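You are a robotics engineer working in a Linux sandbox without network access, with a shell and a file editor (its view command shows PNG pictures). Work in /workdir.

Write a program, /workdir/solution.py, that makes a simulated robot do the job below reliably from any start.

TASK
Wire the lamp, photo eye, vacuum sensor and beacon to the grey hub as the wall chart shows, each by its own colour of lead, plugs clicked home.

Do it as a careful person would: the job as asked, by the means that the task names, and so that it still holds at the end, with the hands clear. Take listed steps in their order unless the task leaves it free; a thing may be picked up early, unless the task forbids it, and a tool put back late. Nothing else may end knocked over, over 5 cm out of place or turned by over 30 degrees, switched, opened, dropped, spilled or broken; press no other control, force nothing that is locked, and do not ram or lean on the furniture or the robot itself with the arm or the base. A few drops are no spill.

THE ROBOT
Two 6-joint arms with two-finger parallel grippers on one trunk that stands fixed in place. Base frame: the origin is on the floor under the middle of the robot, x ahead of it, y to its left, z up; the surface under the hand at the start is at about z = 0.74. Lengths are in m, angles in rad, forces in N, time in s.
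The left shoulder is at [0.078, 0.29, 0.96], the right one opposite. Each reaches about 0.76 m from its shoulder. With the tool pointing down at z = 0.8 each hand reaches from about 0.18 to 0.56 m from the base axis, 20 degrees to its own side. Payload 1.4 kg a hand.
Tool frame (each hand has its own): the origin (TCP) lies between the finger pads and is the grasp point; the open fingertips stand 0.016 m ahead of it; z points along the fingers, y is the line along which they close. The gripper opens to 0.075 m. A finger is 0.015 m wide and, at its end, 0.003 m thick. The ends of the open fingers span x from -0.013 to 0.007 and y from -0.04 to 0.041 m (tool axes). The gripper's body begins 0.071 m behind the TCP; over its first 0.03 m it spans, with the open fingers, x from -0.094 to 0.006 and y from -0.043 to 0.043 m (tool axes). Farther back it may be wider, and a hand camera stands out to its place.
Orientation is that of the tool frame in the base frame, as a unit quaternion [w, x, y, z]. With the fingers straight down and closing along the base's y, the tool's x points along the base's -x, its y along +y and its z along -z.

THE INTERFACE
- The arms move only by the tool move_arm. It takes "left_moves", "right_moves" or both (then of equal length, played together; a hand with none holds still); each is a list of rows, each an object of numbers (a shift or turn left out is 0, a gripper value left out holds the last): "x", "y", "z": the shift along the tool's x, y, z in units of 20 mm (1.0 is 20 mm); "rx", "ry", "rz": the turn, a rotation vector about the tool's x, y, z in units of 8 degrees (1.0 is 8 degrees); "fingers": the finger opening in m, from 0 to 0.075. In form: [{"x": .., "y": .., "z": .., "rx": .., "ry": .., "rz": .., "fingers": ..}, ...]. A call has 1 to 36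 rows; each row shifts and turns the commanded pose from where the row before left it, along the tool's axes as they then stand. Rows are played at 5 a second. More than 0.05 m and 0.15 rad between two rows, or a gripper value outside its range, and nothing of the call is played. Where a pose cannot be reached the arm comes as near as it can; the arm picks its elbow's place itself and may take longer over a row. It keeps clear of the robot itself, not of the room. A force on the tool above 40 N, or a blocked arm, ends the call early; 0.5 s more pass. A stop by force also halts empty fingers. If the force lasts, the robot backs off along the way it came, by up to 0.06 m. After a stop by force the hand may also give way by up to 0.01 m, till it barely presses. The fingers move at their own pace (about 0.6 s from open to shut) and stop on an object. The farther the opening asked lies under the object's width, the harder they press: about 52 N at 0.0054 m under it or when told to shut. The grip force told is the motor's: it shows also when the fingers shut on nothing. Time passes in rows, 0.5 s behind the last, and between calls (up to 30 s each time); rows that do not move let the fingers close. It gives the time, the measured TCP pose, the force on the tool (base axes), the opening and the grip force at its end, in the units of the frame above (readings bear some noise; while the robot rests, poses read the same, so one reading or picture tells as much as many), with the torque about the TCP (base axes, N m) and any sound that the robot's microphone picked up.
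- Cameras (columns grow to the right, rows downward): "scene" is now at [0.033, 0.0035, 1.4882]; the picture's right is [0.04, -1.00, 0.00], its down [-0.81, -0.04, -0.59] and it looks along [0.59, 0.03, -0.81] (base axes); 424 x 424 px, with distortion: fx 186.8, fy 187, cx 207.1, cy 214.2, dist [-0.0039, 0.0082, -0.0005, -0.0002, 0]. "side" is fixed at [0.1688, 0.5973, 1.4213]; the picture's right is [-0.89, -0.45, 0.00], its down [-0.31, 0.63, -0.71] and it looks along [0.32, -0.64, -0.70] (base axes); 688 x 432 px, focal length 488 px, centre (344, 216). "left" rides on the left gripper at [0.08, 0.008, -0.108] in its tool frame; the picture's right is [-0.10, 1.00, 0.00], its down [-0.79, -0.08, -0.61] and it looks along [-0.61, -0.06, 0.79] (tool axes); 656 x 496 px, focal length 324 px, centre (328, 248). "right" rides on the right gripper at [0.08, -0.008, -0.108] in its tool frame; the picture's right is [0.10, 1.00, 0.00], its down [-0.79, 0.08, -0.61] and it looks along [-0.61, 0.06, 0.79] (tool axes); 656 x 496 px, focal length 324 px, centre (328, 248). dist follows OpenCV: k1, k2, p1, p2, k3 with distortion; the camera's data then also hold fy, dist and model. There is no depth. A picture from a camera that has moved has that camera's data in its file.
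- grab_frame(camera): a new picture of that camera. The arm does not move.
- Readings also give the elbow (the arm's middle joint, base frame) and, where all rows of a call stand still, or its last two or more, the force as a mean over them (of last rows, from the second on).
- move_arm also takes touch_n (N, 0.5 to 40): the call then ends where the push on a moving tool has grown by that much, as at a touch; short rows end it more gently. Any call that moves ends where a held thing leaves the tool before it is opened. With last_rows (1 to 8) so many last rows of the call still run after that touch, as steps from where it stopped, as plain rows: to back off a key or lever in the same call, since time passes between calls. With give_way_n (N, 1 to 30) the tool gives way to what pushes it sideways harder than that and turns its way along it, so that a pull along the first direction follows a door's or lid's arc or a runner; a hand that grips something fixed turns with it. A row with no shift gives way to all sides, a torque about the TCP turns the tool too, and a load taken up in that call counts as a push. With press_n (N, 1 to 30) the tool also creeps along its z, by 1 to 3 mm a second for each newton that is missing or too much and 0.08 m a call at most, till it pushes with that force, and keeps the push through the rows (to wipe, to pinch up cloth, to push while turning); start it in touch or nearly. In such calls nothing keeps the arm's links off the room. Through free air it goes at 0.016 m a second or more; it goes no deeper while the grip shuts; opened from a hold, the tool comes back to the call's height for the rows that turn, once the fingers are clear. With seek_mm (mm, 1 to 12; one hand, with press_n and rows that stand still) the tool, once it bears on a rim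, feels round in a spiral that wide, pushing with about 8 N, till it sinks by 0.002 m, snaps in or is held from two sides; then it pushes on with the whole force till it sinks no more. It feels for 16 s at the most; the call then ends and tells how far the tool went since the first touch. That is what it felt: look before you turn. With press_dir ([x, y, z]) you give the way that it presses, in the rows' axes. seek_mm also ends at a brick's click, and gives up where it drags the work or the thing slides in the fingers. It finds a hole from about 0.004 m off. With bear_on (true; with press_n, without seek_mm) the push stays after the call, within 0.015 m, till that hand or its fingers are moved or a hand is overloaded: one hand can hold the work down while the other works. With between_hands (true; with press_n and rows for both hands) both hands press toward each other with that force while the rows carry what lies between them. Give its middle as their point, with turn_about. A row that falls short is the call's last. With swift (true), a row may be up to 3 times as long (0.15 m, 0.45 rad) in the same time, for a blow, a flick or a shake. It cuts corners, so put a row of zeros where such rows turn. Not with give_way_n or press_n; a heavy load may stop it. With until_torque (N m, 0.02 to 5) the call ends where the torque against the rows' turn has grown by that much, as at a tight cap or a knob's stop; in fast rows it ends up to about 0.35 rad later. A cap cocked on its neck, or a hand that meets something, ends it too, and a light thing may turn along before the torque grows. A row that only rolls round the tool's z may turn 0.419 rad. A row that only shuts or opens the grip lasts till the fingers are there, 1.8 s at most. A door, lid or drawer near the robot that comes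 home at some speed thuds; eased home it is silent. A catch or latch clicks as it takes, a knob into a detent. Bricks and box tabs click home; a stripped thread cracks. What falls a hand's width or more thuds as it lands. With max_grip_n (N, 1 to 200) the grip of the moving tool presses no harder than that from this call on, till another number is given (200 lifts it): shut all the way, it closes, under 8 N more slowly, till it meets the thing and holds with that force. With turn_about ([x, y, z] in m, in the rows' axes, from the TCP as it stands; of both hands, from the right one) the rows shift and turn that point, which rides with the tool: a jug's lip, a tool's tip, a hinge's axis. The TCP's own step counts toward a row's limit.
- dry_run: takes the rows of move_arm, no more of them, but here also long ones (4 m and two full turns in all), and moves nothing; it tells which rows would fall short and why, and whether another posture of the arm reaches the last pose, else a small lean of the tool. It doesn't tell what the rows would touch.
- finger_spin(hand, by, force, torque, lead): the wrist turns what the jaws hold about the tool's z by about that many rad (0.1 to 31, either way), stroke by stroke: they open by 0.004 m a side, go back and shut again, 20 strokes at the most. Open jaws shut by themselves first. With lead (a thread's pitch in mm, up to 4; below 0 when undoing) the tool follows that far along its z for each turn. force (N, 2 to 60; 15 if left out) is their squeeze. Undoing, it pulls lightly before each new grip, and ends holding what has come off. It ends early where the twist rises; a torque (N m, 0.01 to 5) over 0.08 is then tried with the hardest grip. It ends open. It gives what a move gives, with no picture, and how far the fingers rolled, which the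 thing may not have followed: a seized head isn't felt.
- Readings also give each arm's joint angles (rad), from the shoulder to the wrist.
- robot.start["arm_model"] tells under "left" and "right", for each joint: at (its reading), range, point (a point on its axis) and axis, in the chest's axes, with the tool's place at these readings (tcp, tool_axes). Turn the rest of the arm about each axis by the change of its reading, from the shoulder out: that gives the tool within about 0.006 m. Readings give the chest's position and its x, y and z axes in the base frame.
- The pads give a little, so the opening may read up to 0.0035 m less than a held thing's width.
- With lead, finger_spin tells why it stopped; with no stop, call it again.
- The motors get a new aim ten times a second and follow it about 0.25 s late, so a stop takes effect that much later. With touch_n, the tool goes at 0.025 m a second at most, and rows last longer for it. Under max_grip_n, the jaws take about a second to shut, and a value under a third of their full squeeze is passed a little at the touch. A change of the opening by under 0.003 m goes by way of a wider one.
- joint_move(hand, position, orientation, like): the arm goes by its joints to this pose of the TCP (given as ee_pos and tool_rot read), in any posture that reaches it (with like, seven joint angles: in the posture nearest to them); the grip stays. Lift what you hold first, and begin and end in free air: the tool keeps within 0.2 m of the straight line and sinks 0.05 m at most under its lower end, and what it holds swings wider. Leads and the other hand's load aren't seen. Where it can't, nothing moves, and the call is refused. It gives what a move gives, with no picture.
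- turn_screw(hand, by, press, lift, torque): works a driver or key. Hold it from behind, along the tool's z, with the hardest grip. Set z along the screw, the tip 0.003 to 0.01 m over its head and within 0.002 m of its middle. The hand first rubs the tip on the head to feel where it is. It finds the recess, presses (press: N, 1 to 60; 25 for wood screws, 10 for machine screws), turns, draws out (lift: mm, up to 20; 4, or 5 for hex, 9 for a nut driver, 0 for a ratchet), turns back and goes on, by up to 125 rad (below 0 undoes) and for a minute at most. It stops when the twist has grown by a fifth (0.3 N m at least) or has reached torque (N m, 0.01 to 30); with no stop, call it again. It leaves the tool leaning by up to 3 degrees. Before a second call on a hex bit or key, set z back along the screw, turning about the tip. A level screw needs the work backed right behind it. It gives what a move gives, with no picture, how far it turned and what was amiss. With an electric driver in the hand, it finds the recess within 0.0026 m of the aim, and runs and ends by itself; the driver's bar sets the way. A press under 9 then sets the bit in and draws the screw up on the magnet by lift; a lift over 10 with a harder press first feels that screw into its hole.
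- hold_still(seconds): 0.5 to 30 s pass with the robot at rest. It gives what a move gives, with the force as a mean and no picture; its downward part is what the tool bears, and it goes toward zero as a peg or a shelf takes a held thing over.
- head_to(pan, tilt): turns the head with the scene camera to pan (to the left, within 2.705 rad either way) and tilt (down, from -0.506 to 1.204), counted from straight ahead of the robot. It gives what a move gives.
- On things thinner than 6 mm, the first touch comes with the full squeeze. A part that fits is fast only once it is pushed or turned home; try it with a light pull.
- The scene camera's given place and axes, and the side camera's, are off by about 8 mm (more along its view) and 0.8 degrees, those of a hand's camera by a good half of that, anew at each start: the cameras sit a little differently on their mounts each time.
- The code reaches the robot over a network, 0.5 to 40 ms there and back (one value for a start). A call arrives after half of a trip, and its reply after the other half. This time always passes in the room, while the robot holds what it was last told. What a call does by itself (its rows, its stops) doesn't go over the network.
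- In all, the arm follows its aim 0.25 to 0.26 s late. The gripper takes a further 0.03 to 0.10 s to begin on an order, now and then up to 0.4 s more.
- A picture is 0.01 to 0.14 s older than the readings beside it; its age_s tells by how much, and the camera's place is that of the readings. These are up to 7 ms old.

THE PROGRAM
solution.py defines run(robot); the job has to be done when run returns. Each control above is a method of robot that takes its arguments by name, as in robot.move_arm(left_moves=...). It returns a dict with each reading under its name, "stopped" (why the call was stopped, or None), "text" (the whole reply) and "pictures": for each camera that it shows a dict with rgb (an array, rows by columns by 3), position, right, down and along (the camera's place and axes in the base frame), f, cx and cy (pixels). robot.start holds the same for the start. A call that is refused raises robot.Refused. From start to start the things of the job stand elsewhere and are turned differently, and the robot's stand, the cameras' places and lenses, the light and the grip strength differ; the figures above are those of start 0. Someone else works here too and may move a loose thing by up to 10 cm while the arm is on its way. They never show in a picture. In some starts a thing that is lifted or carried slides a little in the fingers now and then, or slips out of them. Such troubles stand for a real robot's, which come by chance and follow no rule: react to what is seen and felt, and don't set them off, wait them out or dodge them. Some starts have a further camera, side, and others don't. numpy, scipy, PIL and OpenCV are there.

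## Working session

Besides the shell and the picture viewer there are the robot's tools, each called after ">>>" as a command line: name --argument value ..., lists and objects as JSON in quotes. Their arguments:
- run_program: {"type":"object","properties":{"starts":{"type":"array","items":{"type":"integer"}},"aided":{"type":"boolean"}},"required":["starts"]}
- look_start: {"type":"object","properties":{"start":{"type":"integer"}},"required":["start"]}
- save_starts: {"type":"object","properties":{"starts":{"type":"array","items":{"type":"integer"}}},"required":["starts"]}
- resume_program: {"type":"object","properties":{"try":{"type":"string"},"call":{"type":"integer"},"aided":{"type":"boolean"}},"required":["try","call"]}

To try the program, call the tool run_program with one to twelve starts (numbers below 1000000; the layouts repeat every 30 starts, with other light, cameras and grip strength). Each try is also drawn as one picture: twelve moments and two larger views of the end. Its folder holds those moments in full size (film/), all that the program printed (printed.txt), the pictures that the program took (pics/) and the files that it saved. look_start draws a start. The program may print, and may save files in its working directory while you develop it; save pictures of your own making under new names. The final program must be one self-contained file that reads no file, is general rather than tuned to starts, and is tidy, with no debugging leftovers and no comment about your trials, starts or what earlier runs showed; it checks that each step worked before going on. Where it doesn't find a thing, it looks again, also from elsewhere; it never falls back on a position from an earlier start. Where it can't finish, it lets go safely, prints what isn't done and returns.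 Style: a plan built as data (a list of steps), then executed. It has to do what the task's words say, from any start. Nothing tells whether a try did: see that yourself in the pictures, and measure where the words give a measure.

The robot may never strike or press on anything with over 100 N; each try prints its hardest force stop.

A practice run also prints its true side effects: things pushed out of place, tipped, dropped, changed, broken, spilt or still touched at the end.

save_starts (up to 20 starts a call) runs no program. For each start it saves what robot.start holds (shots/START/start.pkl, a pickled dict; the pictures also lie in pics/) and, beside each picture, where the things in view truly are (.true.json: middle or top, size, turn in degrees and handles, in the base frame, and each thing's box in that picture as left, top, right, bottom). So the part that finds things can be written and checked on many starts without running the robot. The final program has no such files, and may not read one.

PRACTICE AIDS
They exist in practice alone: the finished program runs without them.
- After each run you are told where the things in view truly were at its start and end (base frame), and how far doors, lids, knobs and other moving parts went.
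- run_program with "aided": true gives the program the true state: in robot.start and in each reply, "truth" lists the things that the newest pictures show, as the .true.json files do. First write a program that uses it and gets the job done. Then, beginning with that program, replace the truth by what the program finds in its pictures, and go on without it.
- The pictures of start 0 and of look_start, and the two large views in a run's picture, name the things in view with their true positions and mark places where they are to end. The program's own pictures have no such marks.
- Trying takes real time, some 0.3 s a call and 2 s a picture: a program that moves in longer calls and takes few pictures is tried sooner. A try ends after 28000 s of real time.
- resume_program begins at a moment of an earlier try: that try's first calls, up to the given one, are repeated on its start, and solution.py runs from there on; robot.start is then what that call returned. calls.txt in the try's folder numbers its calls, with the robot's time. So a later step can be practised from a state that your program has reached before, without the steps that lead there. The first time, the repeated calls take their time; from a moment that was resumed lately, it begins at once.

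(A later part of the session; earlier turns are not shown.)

```bash
cd /workdir; cp -r src src_v7; wc -l src/*; cat src/f_job.py
```

```text
  198 src/a_core.py
  365 src/b_vision.py
  214 src/c_world.py
  311 src/d_arm.py
  231 src/e_job.py
  558 src/f_job.py
 1877 total


# ---------------------------------------------------------------- the job

PORTS, DEVICES = ("X1", "X2", "X3", "X4"), ("lamp", "eye", "vacuum", "beacon")
SURVEY_VIEWS, MOST_STEPS, MOST_SETBACKS, MOST_SWINGS, MOST_SECONDS = 10, 36, 8, 6, 4000
SHIFTING_COST, DRAGGING_COST = 4.3, 8.8


class Wiring:
    def __init__(self, robot):
        self.bench = Bench()
        self.arms = [Arm(robot, hand, self.bench) for hand in SIDE]
        self.arms[0].other, self.arms[1].other = self.arms[::-1]
        self.last_known = {}
        self.tried = []
        self.doubted = []

    @property
    def holder(self):
        return next((arm for arm in self.arms if arm.held), None)

    def arm(self, hand):
        return self.arms[list(SIDE).index(hand)]

    def missing(self):
        return [(colour, name) for colour, ends in self.bench.chart.items() for name in ends if name not in self.bench.plugged]

    # ---- getting to know the bench

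    def find_row(self):
        for x, arm in itertools.product((0.33, 0.26, 0.4, 0.3, 0.36), self.arms):
            if arm.sighting_count() == 0:
                known = bool(self.bench.calibration.sightings)
                with suppress(Setback):
                    arm.look_at(self.bench.hub * [known, 1, 1] + [x - 0.33 * known, -0.07 * SIDE[arm.hand], 0], 0.29)
        if not all(arm.sighting_count() for arm in self.arms):
            raise Setback("the row of sockets is not found")

    def calibrate(self, hand):
        """Find the camera's mount over the bare table, then the arm's errors from unlike views of the row."""
        arm = self.arm(hand)
        arm.other.park()
        best = 0
        for across in (0.22, 0.1, 0.3):
            above = np.array([min(self.bench.hub[0] + 0.1, 0.47), self.bench.hub[1] - across * SIDE[hand], 0.88])
            with suppress(Setback):
                arm.travel(arm.joints_for(above, FINGERS_DOWN))
            shots = []
            for width in (0.012, 0.04, OPEN):
                arm.grip(width)
                shots.append((arm.picture(), arm.width))
            mount, share = fit_mount(hand, shots)
            if share > best:
                best, self.bench.calibration.mounts[hand] = share, mount
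            if best > 0.6:
                break
        target = self.bench.hub + [0.02, -0.04 * SIDE[hand], 0]
        visited = [arm.joints]
        while arm.sighting_count() < SURVEY_VIEWS:
            if len(visited) > 3 * SURVEY_VIEWS:
                raise Setback(f"the {hand} camera does not make out the sockets")
            q, _ = arm.viewpoints(target, [0.22, 0.29], [0.15, 0.45, 0.8])
            novelty = norm(q[:, None] - np.array(visited)).min(1)
            visited.append(q[np.argmax(novelty - 0.45 * norm(q - arm.joints))])
            with suppress(Setback):
                arm.travel(visited[-1])
                self.bench.note(arm.look(learn=True))

    def read_chart(self):
        middle = np.array([self.bench.hub[0] + WALL_BEHIND, self.bench.hub[1], 0.93])
        labels = {colour: [] for colour in COLOURS}
        for rises, arm, k in itertools.product(((0.05, -0.07), (0, -0.11), (0.1, -0.04)), self.arms, (0, 1)):
            with suppress(Setback):
                arm.other.park()
                q, _ = arm.viewpoints(middle + rises[k] * UP, [0.32, 0.38], [0.9, 1.1, 1.3])
                R = forward(arm.hand, q)[1]
                arm.travel(q[np.argmin(arm.effort(q) - 2 * (R @ CLEAR_SIGHT)[:, 0] + 2 * abs(R[:, 2, 1]))], OPEN)
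                view = arm.look()
                for colour in COLOURS:
                    labels[colour] += chart_labels(view, middle, colour)
            if all(labels.values()):
                ports, devices = (read_words([[pair[end] for pair in pairs] for pairs in labels.values()], words)
                                  for end, words in enumerate((PORTS, DEVICES)))
                if ports and devices:
                    self.bench.chart = dict(zip(COLOURS, zip(ports, devices)))
                    return
        raise Setback("the wall chart cannot be read")

    def look_down_on(self, place, distance=0.26):
        """A view of a place by the hand that gets the better one."""
        def cost(arm):
            with suppress(Setback):
                return arm.best_viewpoint(place, distance)[0]
            return np.inf

        for arm in sorted(self.arms, key=cost):
            with suppress(Setback):
                return arm.look_at(place, distance)
        raise Setback("neither camera can get a view")

    def inspect(self):
        """Look whether a socket that was filled shows its hole again, and deal with any plug that was heard to pop."""
        bench, popped = self.bench, "pop" in self.bench.heard
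        bench.heard.discard("pop")
        unseen = [name for name in ROW if name in bench.plugged]
        while unseen:
            view = self.look_down_on(bench.sockets[unseen.pop(0)] - [0, 0.06, 0])
            spots = ring_spots(view)
            for name, colour in list(bench.plugged.items()):
                socket = bench.sockets[name]
                if (norm(view.on_level(spots, socket[2]) - socket) < 0.008).any():
                    del bench.plugged[name]
                    self.last_known[colour], popped = socket, False
                if name in unseen and (name not in bench.plugged or stands_at(view, colour, socket)):
                    unseen.remove(name)
        if popped:
            self.doubted = list(bench.plugged)

    # ---- picking a plug up

    def search(self, colour):
        """Look for loose plugs of a colour that lie flat: where they last were, then all over the table."""
        hub = self.bench.hub * [1, 1, 0] + TABLE * UP
        places = [self.last_known[colour] * [1, 1, 0] + TABLE * UP] if colour in self.last_known else []
        places += [plug.centre for plug in self.bench.lying if plug.colour == colour]
        scan = [hub + [x, y, 0] for x in (0.03, 0.2) for y in (0, 0.17, -0.17, 0.34, -0.34)]
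        places += sorted(scan, key=lambda place: norm(place - (places or [hub])[0]))
        suspects = 0
        while places and suspects < 3:
            with suppress(Setback):
                view = self.look_down_on(places.pop(0))
                if plugs := [plug for plug in self.bench.note(view) if plug.colour == colour]:
                    return plugs
                if len(thick := self.bench.plug_places(view, colour)) > 2:
                    self.last_known[colour] = thick[norm(thick - np.median(thick, 0)).argmin()]
                    places.insert(0, self.last_known[colour] + [0.05 * suspects, 0, 0])
                    suspects += 1
        return []

    def doubt(self, grasp):
        """A cost for grasps like those that were tried before."""
        return sum(1 + (old.arm is grasp.arm) + (old.along == grasp.along) for old in self.tried
                   if norm(old.plug.centre - grasp.plug.centre) < 0.012)

    def pick(self, colour, sockets):
        plugs, options = self.search(colour), []
        for arm, passing in passing_costs(self.arms, sockets).items():
            for plug, (opening, tight) in itertools.product(plugs, ((PICK_OPENING, 0), (0.021, 0.5))):
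                # The other plug is dragged along with this one, and must not end up against the row.
                tight += sum(35 * np.clip(self.bench.hub[0] + 0.1 - other.centre[0], 0, 0.06) for other in plugs
                             if other.centre[0] < plug.centre[0])
                ways = [(along, with_turning(passing, arm, plug), extra) for along, extra in ((FRONT_GRIP, 0), (0.0145, 0.6))]
                for along, angles, extra in ways + [(along, SHIFTING_ANGLES, SHIFTING_COST) for along in (0.003, -0.006)]:
                    grasp = table_grasp(arm, plug, along, angles, opening)
                    grasp.cost += extra + tight + 10 * clutter(self.bench, plug, along, opening) + self.doubt(grasp)
                    options.append(grasp)
        grasp = min(options, key=lambda option: option.cost, default=None)
        if grasp:
            self.last_known[colour] = grasp.plug.centre
        if not grasp or grasp.cost > DRAGGING_COST:
            return self.drag(colour)
        self.tried.append(grasp)
        arm, (p, R) = grasp.arm, grasp.pose()

        def look_again(view, place_spread):
            plug, share = track_plug(view, grasp.plug, 0.012, 0.2, place_spread, LYING_SPREADS[1])
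            if share < 0.45:
                raise Setback(f"the {colour} plug is no longer where it was")
            grasp.plug = plug
            return grasp.pose()

        spread = LYING_SPREADS[0]
        if grasp.angle > 0 or abs(grasp.roll) > 0.2:
            p, R = look_again(arm.look_at(grasp.plug.centre, 0.22, R), spread)
            spread = [0.001, 0.001, 0.004]
        self.hover(grasp)
        p, R = look_again(arm.look(), spread)
        self.descend(grasp)
        if not arm.take(grasp.plug):
            raise Setback(f"the fingers did not close on the {colour} plug alone")
        self.bench.lying = [plug for plug in self.bench.lying if norm(plug.centre - grasp.plug.centre) > 0.01]
        arm.slide(lifted(p, R), R, 0.015, rest=1)
        return arm.check_held(arm.look())

    @staticmethod
    def hover(grasp):
        arm, (p, R) = grasp.arm, grasp.pose()
        arm.other.park()
        arm.travel(arm.joints_for(lifted(p, R), R), grasp.opening, rest=0)
        arm.slide(p - 0.025 * R[:, 2], R, 0.02, rest=1)

    @staticmethod
    def descend(grasp):
        arm, (p, R) = grasp.arm, grasp.pose()
        arm.settle(p - 0.02 * R[:, 2], R, 0.002, R[:, 2], 0.007)
        arm.settle(p + 0.0055 * UP, R, 0.0013, UP, 0.002)
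        arm.settle(p + 0.0005 * UP, R, 0.001, UP, 0.001, steps=1)
        if arm.pose[0][2] - p[2] > 0.003:
            arm.shift(-0.005 * UP)
        if norm(arm.pose[0] - p) > 0.006:
            raise Setback("the fingers have come down on something")

    def drag(self, colour):
        """Pinch the lead near a loose plug that cannot be picked up as it lies, and draw it into the open."""
        bench = self.bench
        end = self.last_known.get(colour, bench.hub) * [1, 1, 0] + TABLE * UP
        view = self.look_down_on(np.array([np.clip(end[0], bench.hub[0] + 0.04, 0.58), end[1], TABLE]))
        plugs = [plug for plug in bench.note(view) if plug.colour == colour]
        places, directions = find_cable(view, colour)
        pieces = [Plug(colour, places[k], directions[k]) for k in np.flatnonzero(bench.in_the_open(view, places))]
        pieces += [Plug(colour, plug.centre - 0.026 * plug.axis - 0.002 * UP, plug.axis) for plug in plugs]
        options = []
        for piece, arm, (opening, tight) in itertools.product(pieces, self.arms, ((0.022, 0), (PINCH_OPENING, 0.6))):
            grasp = table_grasp(arm, piece, 0, PINCHING_ANGLES, opening)
            grasp.cost += tight + 40 * norm(piece.centre - end) + self.doubt(grasp)
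            options.append(grasp)
        grasp = min(options, key=lambda option: option.cost, default=None)
        if not grasp or not np.isfinite(grasp.cost):
            self.tried.clear()
            raise Setback(f"the {colour} lead offers no hold")
        self.tried.append(grasp)
        arm, (p, R) = grasp.arm, grasp.pose()
        goals = np.transpose(grid(bench.hub[0] + np.arange(0.08, 0.2, 0.02), np.arange(-0.3, 0.31, 0.03), [TABLE]))
        costs = arm.effort(arm.joints_for(p + goals - end, R)) + 4 * abs(goals[:, 1]) + 10 * abs(norm(goals - end) - 0.08)
        costs += 100 * np.maximum(0.01 - arm.room(arm.joints_for(p + goals - end, R), PICK_OPENING).min(-1), 0)
        costs += 6 * abs(goals[:, 0] - min(bench.hub[0] + 0.14, 0.5)) + [crowding(bench, goal, colour) for goal in goals]
        way = goals[costs.argmin()] - end
        self.hover(grasp)
        self.descend(grasp)
        arm.grip(0)
        high = p + np.clip(norm(grasp.plug.centre - end), 0.05, 0.1) * UP
        share = arm.draw([(place, R) for place in np.linspace(high, high + way, 5)], 0.013) / 5
        arm.slide(arm.pose[0] * [1, 1, 0] + (p[2] + 0.006) * UP, R)
        self.last_known[colour] = end + share * way
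        self.let_go(arm)

    def put_down(self, arm, sockets):
        if grasp := plan_laying(arm, sockets):
            p, R = grasp.pose()
            arm.other.park()
            arm.travel(arm.joints_for(lifted(p, R), R), rest=0)
            ends = p + (arm.held.centre + np.outer([-0.02, PIN_END], arm.held.axis)) @ R.T
            arm.slide(p + max(TABLE + 0.003 - ends[:, 2].min(), 0) * UP, R, rest=1)
        self.let_go(arm)

    def let_go(self, arm):
        if arm.held:
            self.last_known[arm.held.colour] = arm.pose[0]
        arm.held = None
        if arm.width < RELEASE_OPENING - 0.004:
            arm.grip(RELEASE_OPENING)
        p, R = arm.pose
        arm.slide(p - 0.025 * R[:, 2], R)
        arm.slide(lifted(p + 0.03 * UP, R), R, 0.02)

    # ---- passing it to the other hand

    def pass_over(self, giver, posture, along, angle, closing):
        taker, planned = giver.other, giver.held

        def taking_pose(plug):
            R = grasp_axes(plug.axis, unit(closing - plug.axis * (plug.axis @ closing)), angle)
            return plug.centre + along * plug.axis - R @ PAD, R

        taker.park()
        giver.travel(posture)
        giver.check_held(giver.look(learn=True))
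        if norm(giver.held.centre - planned.centre) > 0.004 or giver.held.axis @ planned.axis < 0.985:
            raise Setback("the plug has slid in the fingers")
        p, R = taking_pose(giver.held.moved(*giver.pose))
        above, behind, close, _ = taking_way(p, R)
        taker.travel(taker.joints_for(above, R), TAKE_OPENING, rest=0)
        try:
            taker.slide(behind, R, 0.02)
            best, plug = 0, None
            for aside in (0, 1, -1):
                taker.slide(close + 0.009 * aside * R[:, 1], R @ turn([0.14 * aside, 0, 0]), rest=1)
                found, share = track_plug(taker.look(), giver.held.moved(*giver.pose), 0.014, 0, [0.002] * 3, [0.012] * 3)
                if share > best:
                    best, plug = share, found
                if best > 0.78:
                    break
            if best < 0.45 or giver.width < GRIP_RANGE[0]:
                raise Setback(f"the {taker.hand} camera does not make out the offered plug")
            p, R = taking_pose(plug)
            taker.settle(p - 0.014 * R[:, 2], R, 0.003, R[:, 2], 0.006)
            taker.settle(p, R, 0.0011, R[:, 1], 0.001)
            if not taker.take(plug) and taker.width > GRIP_RANGE[1]:
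                taker.grip(TAKE_OPENING)
                taker.settle(p - 0.004 * plug.axis, R, 0.0011, R[:, 1], 0.001)
                taker.take(plug.moved(-0.002 * plug.axis, np.eye(3)))
            if not taker.held:
                raise Setback(f"the {taker.hand} fingers did not close on the plug alone")
        except Setback:
            taker.grip(TAKE_OPENING)
            taker.slide(behind, R)
            taker.slide(above, R, 0.02)
            raise
        giver.held = None
        giver.grip(RELEASE_OPENING)
        p, R = giver.pose
        giver.slide(p - 0.045 * R[:, 2], R, 0.015)
        giver.park()

    # ---- seating it

    def seat(self, arm, name, R):
        bench = self.bench

        def over(place, height):
            axes = Rotation.align_vectors([-UP], [R @ arm.held.axis])[0].as_matrix() @ R
            return place + (PIN_END + height) * UP - axes @ arm.held.centre, axes

        def look():
            view = arm.look(learn=True)
            arm.check_held(view)
            if (R @ arm.held.axis)[2] > -0.98:
                raise Setback("the plug has turned in the fingers")
            return find_ring(view, bench.sockets[name], 0.008)

        arm.other.park()
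        above = [arm.joints_for(*over(bench.sockets[name], height)) for height in (0.1, 0.075, 0.05)]
        arm.travel(next((q for q in above if arm.margin(q) > 0.07), above[-1]), rest=0)
        arm.slide(*over(bench.sockets[name], 0.04), 0.016)
        sight = unit(R @ (arm.held.centre - nominal_mount(arm.hand)[0]))
        aside = unit(R[:, 0] * [1, 1, 0]) * (-0.02 if sight[2] < -0.93 else 0)
        for offset in (aside, 0.018 * R[:, 1], -0.018 * R[:, 1]):
            arm.slide(*over(bench.sockets[name] + offset, 0.02), 0.016, rest=1)
            if (ring := look()) is not None:
                break
        else:
            ring = bench.sockets[name]
        for reach, doubt in ((0.009, 0), (0.012, 0.002), (0.012, -0.002)):
            arm.settle(*over(ring, 0.009), 0.002, UP, 0.004)
            if (closer := look()) is not None:
                ring = closer
            bench.heard.discard("snap")
            hole = ring + doubt * R[:, arm.setbacks % 2] * [1, 1, 0]
            arm.settle(*over(hole, 0.0025), 0.0007, UP, 0.0015)
            arm.settle(*over(hole, -0.004), 0.001, UP, 0.002, steps=2)
            if not self.push_home(arm, ring):
                arm.rub(*over(ring, 0), reach, arm.held.centre + PIN_END * arm.held.axis)
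                self.push_home(arm, ring)
            if "snap" in bench.heard:
                bench.plugged[name] = colour = arm.held.colour
                self.tried.clear()
                arm.held = None
                self.last_known.pop(colour, None)
                return self.let_go(arm)
            arm.slide(*over(ring, 0.016))
            arm.anchor()
        arm.setbacks += 2
        raise Setback(f"the plug does not click home in {name}")

    def push_home(self, arm, ring):
        """Push the plug in harder and harder, and tell whether it clicked."""
        collar = arm.held.centre + SEATED * arm.held.axis
        for push in PUSHES:
            arm.exert(push, collar)
            p, R = arm.pose
            if "snap" in self.bench.heard or (push > PUSHES[0] and (p + R @ collar - ring)[2] > 0.005):
                break
        arm.exert(0, collar)
        return "snap" in self.bench.heard

    def press_again(self, name):
        """Take hold of a plug that may have come loose in its socket and push it home."""
        bench = self.bench
        colour, socket = bench.plugged.pop(name), bench.sockets[name]
        held = plug_in_hand(colour, 0, REAR_GRIP)
        (cost, R), arm = min(((seating_pose(arm, held, name), arm) for arm in self.arms), key=lambda option: option[0][0])
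        bench.plugged[name] = colour
        if not np.isfinite(cost):
            raise Setback(f"the plug in {name} is out of reach")
        plug = Plug(colour, socket + (SEATED + 0.003) * UP, -UP)
        p = plug.centre - R @ held.centre
        arm.other.park()
        arm.travel(arm.joints_for(p + 0.09 * UP, R), TAKE_OPENING, rest=0)
        arm.slide(p + 0.035 * UP, R, rest=1)
        found, share = track_plug(arm.look(learn=True), plug, 0.008, 0, [0.0015, 0.0015, 0.003], [0.01] * 3)
        plug = found if share > 0.6 else plug
        p = plug.centre - R @ held.centre
        arm.settle(p + 0.025 * UP, R, 0.002, UP, 0.006)
        arm.settle(p, R, 0.0013, UP, 0.002)
        bench.heard.discard("snap")
        if arm.take(plug) and self.push_home(arm, socket):
            self.doubted.clear()
        arm.held = None
        self.let_go(arm)

    # ---- keeping the leads off the robot

    def loops_on_robot(self):
        """For each lead that reaches the edge of the robot's platform, a place on either strand just short of that."""
        bench = self.bench
        x, y, z = grid([-0.008, 0.002, 0.028], np.arange(-0.42, 0.42, 0.002), np.arange(-0.05, 0.026, 0.005))
        places, count = PLATFORM_EDGE + np.c_[x, y, z], 0
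        misses = {colour: np.zeros(len(places)) for colour in COLOURS}
        for across in np.linspace(*np.clip(bench.hub[1] + np.array([-0.25, 0.25]), -0.28, 0.28), 7):
            view = self.look_down_on(PLATFORM_EDGE + [0.02, across, 0], 0.22)
            pixels = view.project(places)
            past_housings = bench.housing_distance(view.on_level(pixels, TABLE + 0.02), ("lamp", "eye")) > 0.008
            shown = view.shows(places) & (past_housings | (x > 0.01)) & ((view.place[0] > PLATFORM_EDGE[0]) | (z >= 0))
            count += shown
            for colour, miss in misses.items():
                gaps = cv2.distanceTransform(1 - view.mask[colour], cv2.DIST_L2, 5)
                np.maximum(miss, shown * sample(gaps, pixels) / view.scale(places), out=miss)
        loops = []
        for colour, miss in misses.items():
            detour = sum(norm(places - bench.sockets[end] - PLUG_TOP) for end in self.bench.chart[colour])
            lead = (miss < 0.002) & (count > 1) & (detour < LOOP_LENGTH)
            if len(touching := places[lead & (x < 0.01)]):
                strands = places[lead & (x > 0.01)]
                strands = strands[norm(strands[:, None] - touching).min(1) < 0.05]
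                for way, choice in itertools.product((1, -1), [strands if len(strands) else touching]):
                    strand = choice[way * choice[:, 1] > (way * choice[:, 1]).max() - 0.016]
                    loops.append((colour, np.array([places[:, 0].max(), *np.median(strand[:, 1:], 0)])))
        return loops

    def swing_away(self, colour, strand):
        pinch = np.minimum(strand - 0.004 * UP, [np.inf, np.inf, PLATFORM_EDGE[2]])
        socket = min((self.bench.sockets[end] for end in self.bench.chart[colour]), key=lambda place: norm(place - pinch))
        cost, arm, poses = min((plan_swinging(arm, pinch, socket) for arm in self.arms), key=lambda plan: plan[0])
        if not np.isfinite(cost):
            raise Setback(f"the {colour} lead is out of reach")
        p, R = poses[0]
        arm.other.park()
        arm.travel(arm.joints_for(p + 0.07 * UP, R), 0.05, rest=0)
        arm.slide(p + 0.02 * UP, R)
        arm.settle(p, R, 0.003, UP, 0.003, steps=3)
        arm.grip(0)
        if arm.draw(poses, 0.01) == len(poses):
            p, R = poses[-1]
            outward = unit((p - socket) * [1, 1, 0])
            arm.grip(0.008)
            arm.draw([(p + s * outward - min(s, p[2] - socket[2] - 0.04) * UP, R) for s in np.arange(0.008, 0.13, 0.008)], 0.008)
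        arm.grip(0.05)
        p, R = arm.pose
        arm.slide(p + 0.07 * UP, R)

    def tidy(self):
        """Turn away the loops of lead that have come to rest on the robot."""
        if not self.bench.cramped:
            return
        for rounds_left in range(MOST_SWINGS, -1, -1):
            with suppress(Setback):
                if not (loops := self.loops_on_robot()):
                    return
                if rounds_left:
                    self.attempt(self.swing_away, *loops[rounds_left % len(loops)])
        print("not done: a lead may still touch the robot")

    # ---- one lead after the other

    def advance(self, colour, sockets):
        """Do the next thing that brings a plug of this colour nearer to one of the sockets."""
        arm = self.holder
        if arm is None:
            return self.pick(colour, sockets)
        if arm.width < 0.001:
            return self.let_go(arm)
        if arm.width > GRIP_RANGE[0] and arm.setbacks < 3:
            if held_along(arm.held) < 0.008 and arm.held.axis[2] > 0.5:
                options = {name: seating_pose(arm, arm.held, name) for name in sockets}
                name = min(options, key=lambda n: options[n][0] + sockets[n])
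                if np.isfinite(options[name][0]):
                    return self.seat(arm, name, options[name][1])
            if passing := plan_passing(arm, sockets):
                return self.pass_over(arm, *passing)
        return self.put_down(arm, sockets) if arm.setbacks < 6 else self.let_go(arm)

    def recover(self):
        """Bring hands that a setback has left among the things up into the clear."""
        for arm in self.arms:
            arm.setbacks += 1
            p, R = arm.pose
            with suppress(Setback):
                if arm.held and self.bench.plugged_distance(p + R @ arm.held.centre) < 0:
                    arm.held = None
                if arm.held and p[2] < OVER_LEADS - 0.01:
                    arm.slide(p + (OVER_LEADS - p[2]) * UP, R)
                elif not arm.held and (p[2] < TRAVEL_FLOOR + 0.025 or arm.width < GRIP_RANGE[1]):
                    self.let_go(arm)

    def attempt(self, action, *arguments):
        try:
            action(*arguments)
            for arm in self.arms:
                arm.setbacks = 0
        except Setback as setback:
            print(f"setback: {setback}")
            self.recover()

    def reluctance(self, colour, port, device):
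        """The cost of beginning with either socket. If cramped, the first is the one on the side of the lead's bend."""
        bench = self.bench
        if not bench.cramped:
            return {port: 0, device: 0.8}
        bend = -sum(plug.axis[1] for plug in [plug for plug in bench.lying if plug.colour == colour] or self.search(colour))
        return dict(zip(sorted((port, device), key=lambda name: -bend * bench.sockets[name][1]), (0, 5)))

    def connect(self, colour, port, device):
        reluctance = self.reluctance(colour, port, device)
        for _ in range(MOST_STEPS):
            sockets = {name: extra for name, extra in reluctance.items() if name not in self.bench.plugged}
            if not sockets or self.arms[0].setbacks > MOST_SETBACKS or self.arms[0].reply["time"] > MOST_SECONDS:
                break
            self.attempt(self.advance, colour, sockets)
        if self.holder:
            self.attempt(self.put_down, self.holder, {port: 0})
        if self.holder:
            self.attempt(self.let_go, self.holder)
        for arm in self.arms:
            arm.setbacks = 0

    def secure(self, always):
        """Check the seated plugs, if one was heard to pop or in any case."""
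        if always or "pop" in self.bench.heard:
            self.attempt(self.inspect)
        while self.doubted:
            self.attempt(self.press_again, self.doubted.pop())

    def hindrance(self, first, later):
        """How much the loop of a lead, once connected, is in the way of a later lead's plugs and sockets."""
        a, b = (self.bench.sockets[name] for name in self.bench.chart[first])
        detours = [norm(plug.centre - a) + norm(plug.centre - b) for plug in self.bench.lying if plug.colour == later]
        spanned = [dot(self.bench.sockets[name] - a, self.bench.sockets[name] - b) < 0 for name in self.bench.chart[later]]
        return np.clip((LOOP_LENGTH - np.array(detours)) / 0.1, 0, 1).sum() + 0.4 * sum(spanned)

    def plan_wiring(self):
        """The steps that are still to do, in the order in which the leads hinder each other least."""
        orders = itertools.permutations(dict(self.missing()))
        colours = min(orders, key=lambda order: sum(self.hindrance(*pair) for pair in itertools.combinations(order, 2)))
        steps = [step for colour in colours for step in (("connect", colour, *self.bench.chart[colour]), ("secure", False))]
        return steps and steps + [("tidy",), ("secure", True)]

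    def stand_clear(self):
        for arm in self.arms + self.arms[:1]:
            with suppress(Setback):
                arm.park(0.1)

    def execute(self, plan):
        for name, *arguments in plan:
            getattr(self, name)(*arguments)


def run(robot):
    job = Wiring(robot)
    try:
        job.execute([("find_row",), ("calibrate", "right"), ("calibrate", "left"), ("read_chart",)])
        for _ in range(3):
            job.execute(job.plan_wiring())
    except Setback as setback:
        print(f"not finished: {setback}")
    job.stand_clear()
    for colour, name in job.missing():
        print(f"not done: the {colour} lead is not plugged into {name}")
```

```bash
cd /workdir; cat src/d_arm.py
```

```text
# ---------------------------------------------------------------- the arms

STIFFNESS = np.array([75.0, 75.0, 75.0, 20.0, 20.0, 8.0])
FRICTION = np.array([0.002, 0.008, 0.004, 0.002, 0.002, 0.003])
ROW_SHIFT, ROW_TURN, MOST_ROWS = 0.02, np.radians(8), 36
GRIP_RANGE = (0.0105, 0.015)
CLEAR_SIGHT = unit(np.array([-0.33, 0.0, 0.944]))


class Arm:
    """One arm. Poses and joint angles are true ones unless they are called readings or aims."""

    def __init__(self, robot, hand, bench):
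        self.robot, self.hand, self.bench = robot, hand, bench
        self.calibration = bench.calibration
        self.reply = robot.start
        self.aim, self.astray = self.reading(), False
        self.wound = np.zeros(6)
        self.other = None
        self.held = self.gripped = None
        self.setbacks, self.dice = 0, np.random.default_rng(0)

    def reading(self):
        w, x, y, z = self.reply[f"{self.hand}_tool_rot"]
        return np.array(self.reply[f"{self.hand}_ee_pos"]), Rotation.from_quat([x, y, z, w]).as_matrix()

    @property
    def width(self):
        return self.reply[f"{self.hand}_width"]

    @property
    def force(self):
        return np.array(self.reply.get(f"{self.hand}_mean force", self.reply[f"{self.hand}_force"]))

    @property
    def lag(self):
        return norm(self.aim[0] - self.reading()[0])

    @property
    def pose(self):
        return self.calibration.poses(self.hand, inverse(self.hand, *self.reading()), self.calibration.state)[0]

    @property
    def joints(self):
        return self.joints_for(*self.pose)

    def joints_for(self, p, R):
        return inverse(self.hand, p - R @ self.calibration.tool_shift(self.hand), R)

    def readings_at(self, q):
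        return q - self.calibration.joint_error(self.hand, q)

    def aim_for(self, q):
        return forward(self.hand, self.readings_at(q))

    def sprung(self, readings, push, point):
        """The joint aims with which the joints' springs push down at a point that is given in tool axes."""
        p, R, points, axes = chain(self.hand, readings)
        torque = np.cross(axes, (p + R @ point)[..., None, :] - points) @ (-push * UP)
        return np.clip(readings + torque / STIFFNESS, JOINT_LOW, JOINT_HIGH)

    def margin(self, q):
        offsets = self.calibration.state[Calibration.PART[self.hand]][:6]
        return np.minimum(joint_margin(q), joint_margin(q - offsets))

    def effort(self, q):
        """A cost for postures: the way there, joints near their limits, a straight elbow, and variety after setbacks."""
        margin = self.margin(q)
        cost = 0.15 * norm(q - self.joints) + 3 * np.maximum(0.25 - margin, 0) + 3 * np.maximum(0.9 - q[..., 2], 0)
        return np.where(margin > 0.07, cost + 0.3 * min(self.setbacks, 4) * self.dice.random(cost.shape), np.inf)

    def room(self, q, width, travelling=False):
        """The gap between each ball of the arm and what stands round it."""
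        return self.bench.distance(arm_balls(self.hand, q, width), travelling) - BALL_RADII

    def travel_gap(self, q, width):
        mine, theirs = arm_balls(self.hand, q, width), arm_balls(self.other.hand, self.other.joints, self.other.width)
        return np.minimum(self.bench.distance(mine, True) - BALL_RADII, gaps_between(mine, theirs)).min(-1)

    def listen(self, reply):
        for line in reply["text"].splitlines():
            self.bench.heard |= {sound for sound in ("snap", "pop") if line.startswith("heard") and sound in line}
        return reply

    def play(self, aims, width=None, rest=0):
        """Send the tool through these aims, one to a row."""
        aims = [self.aim, *aims]
        aims += aims[-1:] * rest
        for first in range(0, len(aims) - 1, MOST_ROWS):
            p, R = map(np.array, zip(*aims[first:first + MOST_ROWS + 1]))
            back = np.swapaxes(R[:-1], 1, 2)
            steps = np.c_[apply(back, np.diff(p, axis=0)) / ROW_SHIFT, rotvec(back @ R[1:]) / ROW_TURN].round(9)
            rows = [dict(zip(("x", "y", "z", "rx", "ry", "rz"), step)) for step in steps.tolist()]
            if width is not None:
                rows[0]["fingers"] = float(width)
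            try:
                self.reply = self.other.reply = self.listen(self.robot.move_arm(**{f"{self.hand}_moves": rows}))
            except self.robot.Refused as refusal:
                raise Setback(str(refusal)) from refusal
            if self.reply["stopped"]:
                self.aim, self.astray = self.reading(), True
                raise Setback(self.reply["stopped"])
            if short := re.search(r"row (\d+):.*?short by ([\d.]+) m", self.reply["text"]):
                row = int(short[1])
                self.aim, self.astray = (p[row] - float(short[2]) * unit(p[row] - p[row - 1]), R[row]), True
                raise OutOfReach(f"the {self.hand} arm cannot go on")
            self.aim = p[-1], R[-1]
            for step in np.diff(inverse(self.hand, p, R), axis=0):
                self.wound = np.clip(self.wound + step, -FRICTION, FRICTION)

    def anchor(self):
        """Rows are relative, and the robot drops what it cannot reach of them; so agree on the aim afresh."""
        if not self.astray:
            return
        aim, told = self.reading(), [list(self.reply[f"{self.hand}_{name}"]) for name in ("ee_pos", "tool_rot", "joint angles")]
        with suppress(self.robot.Refused):
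            reply = self.robot.joint_move(hand=self.hand, position=told[0], orientation=told[1], like=told[2])
            self.reply = self.other.reply = self.listen(reply)
            self.aim, self.astray, self.wound = aim, False, np.zeros(6)
        if self.lag > 0.02 and norm(self.force) < 6:
            self.aim = self.reading()

    def follow(self, path, step, width=None, rest=0):
        """Play a dense path of aims in rows no longer than `step`."""
        p, R = path
        turns = norm(rotvec(np.swapaxes(R[:-1], 1, 2) @ R[1:]))
        length = np.cumsum(np.maximum(norm(np.diff(p, axis=0)) / step, turns / 0.12))
        marks = np.linspace(0, length[-1], int(length[-1]) + 2)[1:-1]
        self.play([(p[i], R[i]) for i in [*np.searchsorted(length, marks) + 1, -1]], width, rest)

    def aim_at(self, p, R, step=0.012, width=None, rest=0):
        share = np.linspace(0, 1, 300)[:, None]
        before, axes = self.aim
        self.follow((before + share * (p - before), axes @ turn(share * rotvec(axes.T @ R))), step, width, rest)

    def slide(self, p, R, step=0.012, width=None, rest=0):
        """Move the tool in a straight line."""
        self.aim_at(*self.aim_for(self.joints_for(p, R)), step, width, rest)

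    def shift(self, offset, step=0.012, rest=0):
        self.aim_at(self.aim[0] + offset, self.aim[1], step, rest=rest)

    def draw(self, poses, most_lag):
        """Slide through these poses until the hand is held back sideways, and tell how many it has got to."""
        for count, pose in enumerate(poses):
            self.slide(*pose)
            if norm((self.aim[0] - self.reading()[0]) * [1, 1, 0.5]) > most_lag:
                return count
        return len(poses)

    def settle(self, p, R, tolerance, way, slack, steps=6):
        """Lead the aim on until the soft joints have brought the tool to this pose, within `slack` along the way."""
        wanted, axes = self.aim_for(self.joints_for(p, R))
        force = self.force
        for _ in range(steps):
            at, turned = self.reading()
            miss, twist = wanted - at, rotvec(axes @ turned.T)
            miss -= way * (miss @ way if abs(miss @ way) < slack else np.copysign(slack / 2, miss @ way))
            if norm(miss) < tolerance and norm(twist) < 0.025:
                return
            step = inverse(self.hand, at + miss, turn(0.8 * twist) @ turned) - inverse(self.hand, at, turned)
            unwinding = np.where(abs(step) > 0.002, np.copysign(FRICTION, step) - self.wound, 0)
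            gain = 1.0 if norm(miss) > 0.006 else 0.85
            self.aim_at(*forward(self.hand, inverse(self.hand, *self.aim) + gain * step + unwinding), 0.008)
            if self.lag > 0.025 or norm(self.force - force) > 18:
                self.aim_at(*self.reading())
                raise Setback(f"the {self.hand} hand is held back")

    def route(self, goal, width):
        """A path of joint angles that keeps clear: straight for the tool or the joints, bent aside if need be."""
        start = self.joints
        need = min(0.02, self.travel_gap(np.array([start, goal]), width).min() - 0.003)

        def path(straight, bend, count):
            share = np.linspace(0, 1, count)[:, None]
            p, R = forward(self.hand, start + share * (goal - start))
            p = p + straight * (p[0] + share * (p[-1] - p[0]) - p)
            return inverse(self.hand, p + np.minimum(1, 2 * np.sin(np.pi * share)) * bend, R)

        lowest = (arm_balls(self.hand, path(1, 0, 6)[1:-1], width)[..., 2] - BALL_RADII).min()
        lift = np.clip(OVER_LEADS - lowest, 0, min(0.06, 0.15 * norm(goal - start)))
        bends = np.transpose(grid([0, 0.05, -0.05, 0.11], [0, 0.08, -0.08], sorted({0, lift, 0.03, 0.07, 0.13})))
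        least_margin = min(0.05, self.margin(np.array([start, goal])).min() - 0.01)
        for bend, straight in itertools.product(bends[np.argsort(norm(bends - lift * UP))], (1, 0.5, 0)):
            q = path(straight, bend, 40)
            if self.margin(q).min() > least_margin and self.travel_gap(q, width).min() > need:
                return path(straight, bend, 900)
        raise Setback(f"no clear way for the {self.hand} arm")

    def travel(self, goal, width=None, rest=1):
        self.anchor()
        p, R = self.aim_for(self.route(goal, max(self.width, width or 0)))
        fade = np.linspace(1, 0, len(p))[:, None]
        path = p + fade * (self.aim[0] - p[0]), turn(fade * rotvec(self.aim[1] @ R[0].T)) @ R
        self.follow(path, 0.025 if self.held else 0.038, width, rest)
        if self.lag > 0.025:
            self.follow((path[0][::-1], path[1][::-1]), 0.025, rest=2)
            self.astray = True
            raise Setback(f"the {self.hand} hand is held back")

    def grip(self, width):
        self.play([], width, rest=3)

    def take(self, plug):
        """Close on a plug that is at this pose, and tell whether the fingers hold just that."""
        local = plug.seen_from(*self.pose)
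        self.grip(0)
        if GRIP_RANGE[0] < self.width < GRIP_RANGE[1]:
            self.held = self.gripped = Plug(plug.colour, local.centre * [1, 0, 1], unit(local.axis * [1, 0, 1]))
        return self.held is not None

    def check_held(self, view):
        """Measure how the plug sits between the fingers: about as it was gripped, unless it has clearly slid."""
        if self.width < GRIP_RANGE[0]:
            raise Setback("the plug has left the fingers")
        p, R = view.tool
        slide, sink, tip = grid(np.arange(-9, 10) * 0.0015, np.arange(-4, 5) * 0.0015, np.arange(-8, 9) * 0.08)
        tipped = turn(np.outer(tip, [0, 1, 0]))
        axes = tipped @ self.gripped.axis
        centres = PAD + tipped @ (self.gripped.centre - PAD) + slide[:, None] * axes + sink[:, None] * np.cross(axes, [0, 1, 0])
        scores = plug_scores(view, self.held.colour, p + centres @ R.T, axes @ R.T, 0.0011)
        scores -= 5 * abs(slide) + 15 * abs(sink) + 0.3 * abs(tip)
        near, far = (Plug(self.held.colour, centres[k], axes[k]).moved(p, R)
                     for k in (np.argmax(scores - (tip != 0) - (abs(slide) > 0.005)), scores.argmax()))
        plug, share = fit_plug(view, near, self.gripped.moved(p, R), R, [0.0015, 0.0003, 0.0015], [0.02, 0.006, 0.02])
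        if share < 0.85:
            slid, better = fit_plug(view, far, far, R, [0.0015, 0.0003, 0.0015], [0.08, 0.006, 0.08])
            end_on = slid.axis @ unit(slid.centre - view.place) > 0.975
            if better > max(share + 0.15, 0.7 if share < 0.5 else 0.88) and not end_on:
                plug, share, self.gripped = slid, better, slid.seen_from(p, R)
        if share > 0.5:
            self.held = plug.seen_from(p, R)

    def park(self, lift=0):
        place = np.array([0.28 + lift / 2, -0.35 * SIDE[self.hand], 0.98 + lift])
        goal = inverse(self.hand, place, turn([0, -6 * lift, 0]) @ FINGERS_DOWN)
        if norm(goal - self.joints) > 0.2:
            self.travel(goal, rest=0)

    def exert(self, push, point):
        self.astray = True
        with suppress(OutOfReach):
            self.aim_at(*forward(self.hand, self.sprung(inverse(self.hand, *self.reading()), push, point)), 0.007, rest=2)

    def rub(self, p, R, reach, point):
        """Lead the tool round this pose in a spiral at its present height, pushing down lightly."""
        share = np.r_[0, 0, np.linspace(0.25, 1, 32), 0, 0]
        places = p * [1, 1, 0] + self.pose[0][2] * UP + reach * share[:, None] * heading(9 * np.pi * share)
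        aims = list(zip(*forward(self.hand, self.sprung(self.readings_at(self.joints_for(places, R)), 5, point))))
        with suppress(OutOfReach):
            self.aim_at(*aims[0])
            self.play(aims)

    def picture(self):
        return self.listen(self.robot.grab_frame(camera=self.hand))["pictures"][self.hand]

    def look(self, learn=False):
        """Take a picture; with `learn`, the rings in it first improve the calibration."""
        picture, calibration = self.picture(), self.calibration
        place, axes = nominal_mount(self.hand)
        R = picture_axes(picture) @ axes.T
        q = inverse(self.hand, picture["position"] - R @ place, R)
        tool, camera = calibration.poses(self.hand, q, calibration.state)
        view = View(picture, *camera)
        view.hide_hand(*tool, self.width)

        def add(rings):
            calibration.add(self.hand, q, view.focal, rings)
            view.tool, (view.place, view.axes) = calibration.poses(self.hand, q, calibration.state)

        if learn and self.sighting_count() < 5:
            if not (rings := calibration.match(self.hand, q, view)):
                return view
            add(rings)
            calibration.sightings.pop()
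        if learn:
            found = [find_ring(view, socket, 0.008) for socket in calibration.sockets.values()]
            if rings := {k: view.project(ring) - view.middle for k, ring in enumerate(found) if ring is not None}:
                add(rings)
        return view

    def sighting_count(self):
        return sum(sighting[0] == self.hand for sighting in self.calibration.sightings)

    def viewpoints(self, target, distances, leans):
        """Postures in the clear from which the camera sees the target, and how far each leans."""
        distance, lean, toward, roll = grid(distances, leans, np.arange(8) * np.pi / 4, np.arange(12) * np.pi / 6)
        level = turn([0, np.arcsin(-CLEAR_SIGHT[0]), 0]) @ FINGERS_DOWN
        R = turn(heading(toward) * lean[:, None]) @ turn(roll[:, None] * UP) @ level
        p = target - distance[:, None] * (R @ CLEAR_SIGHT) - R @ nominal_mount(self.hand)[0]
        q = self.joints_for(p, R)
        good = np.flatnonzero((self.margin(q) > 0.12) & ((lean > 0) | (toward == 0)))
        good = good[self.travel_gap(q[good], OPEN) > (0.025 if self.sighting_count() > 3 else 0.045)]
        if not len(good):
            raise Setback(f"the {self.hand} camera cannot get a view")
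        return q[good], lean[good]

    def best_viewpoint(self, target, distance, like=None):
        """The cost and the posture for looking down on a place, if wanted with tool axes like the given ones."""
        q, lean = self.viewpoints(target, [distance, distance + 0.04], [0, 0.2, 0.4, 0.65])
        cost = self.effort(q) + 2 * lean + 2 * lean ** 2
        if like is not None:
            cost += 1.2 * norm(rotvec(like.T @ forward(self.hand, q)[1]))
        return cost.min(), q[cost.argmin()]

    def look_at(self, target, distance, like=None):
        self.other.park()
        self.travel(self.best_viewpoint(target, distance, like)[1], OPEN)
        return self.look(learn=True)
```

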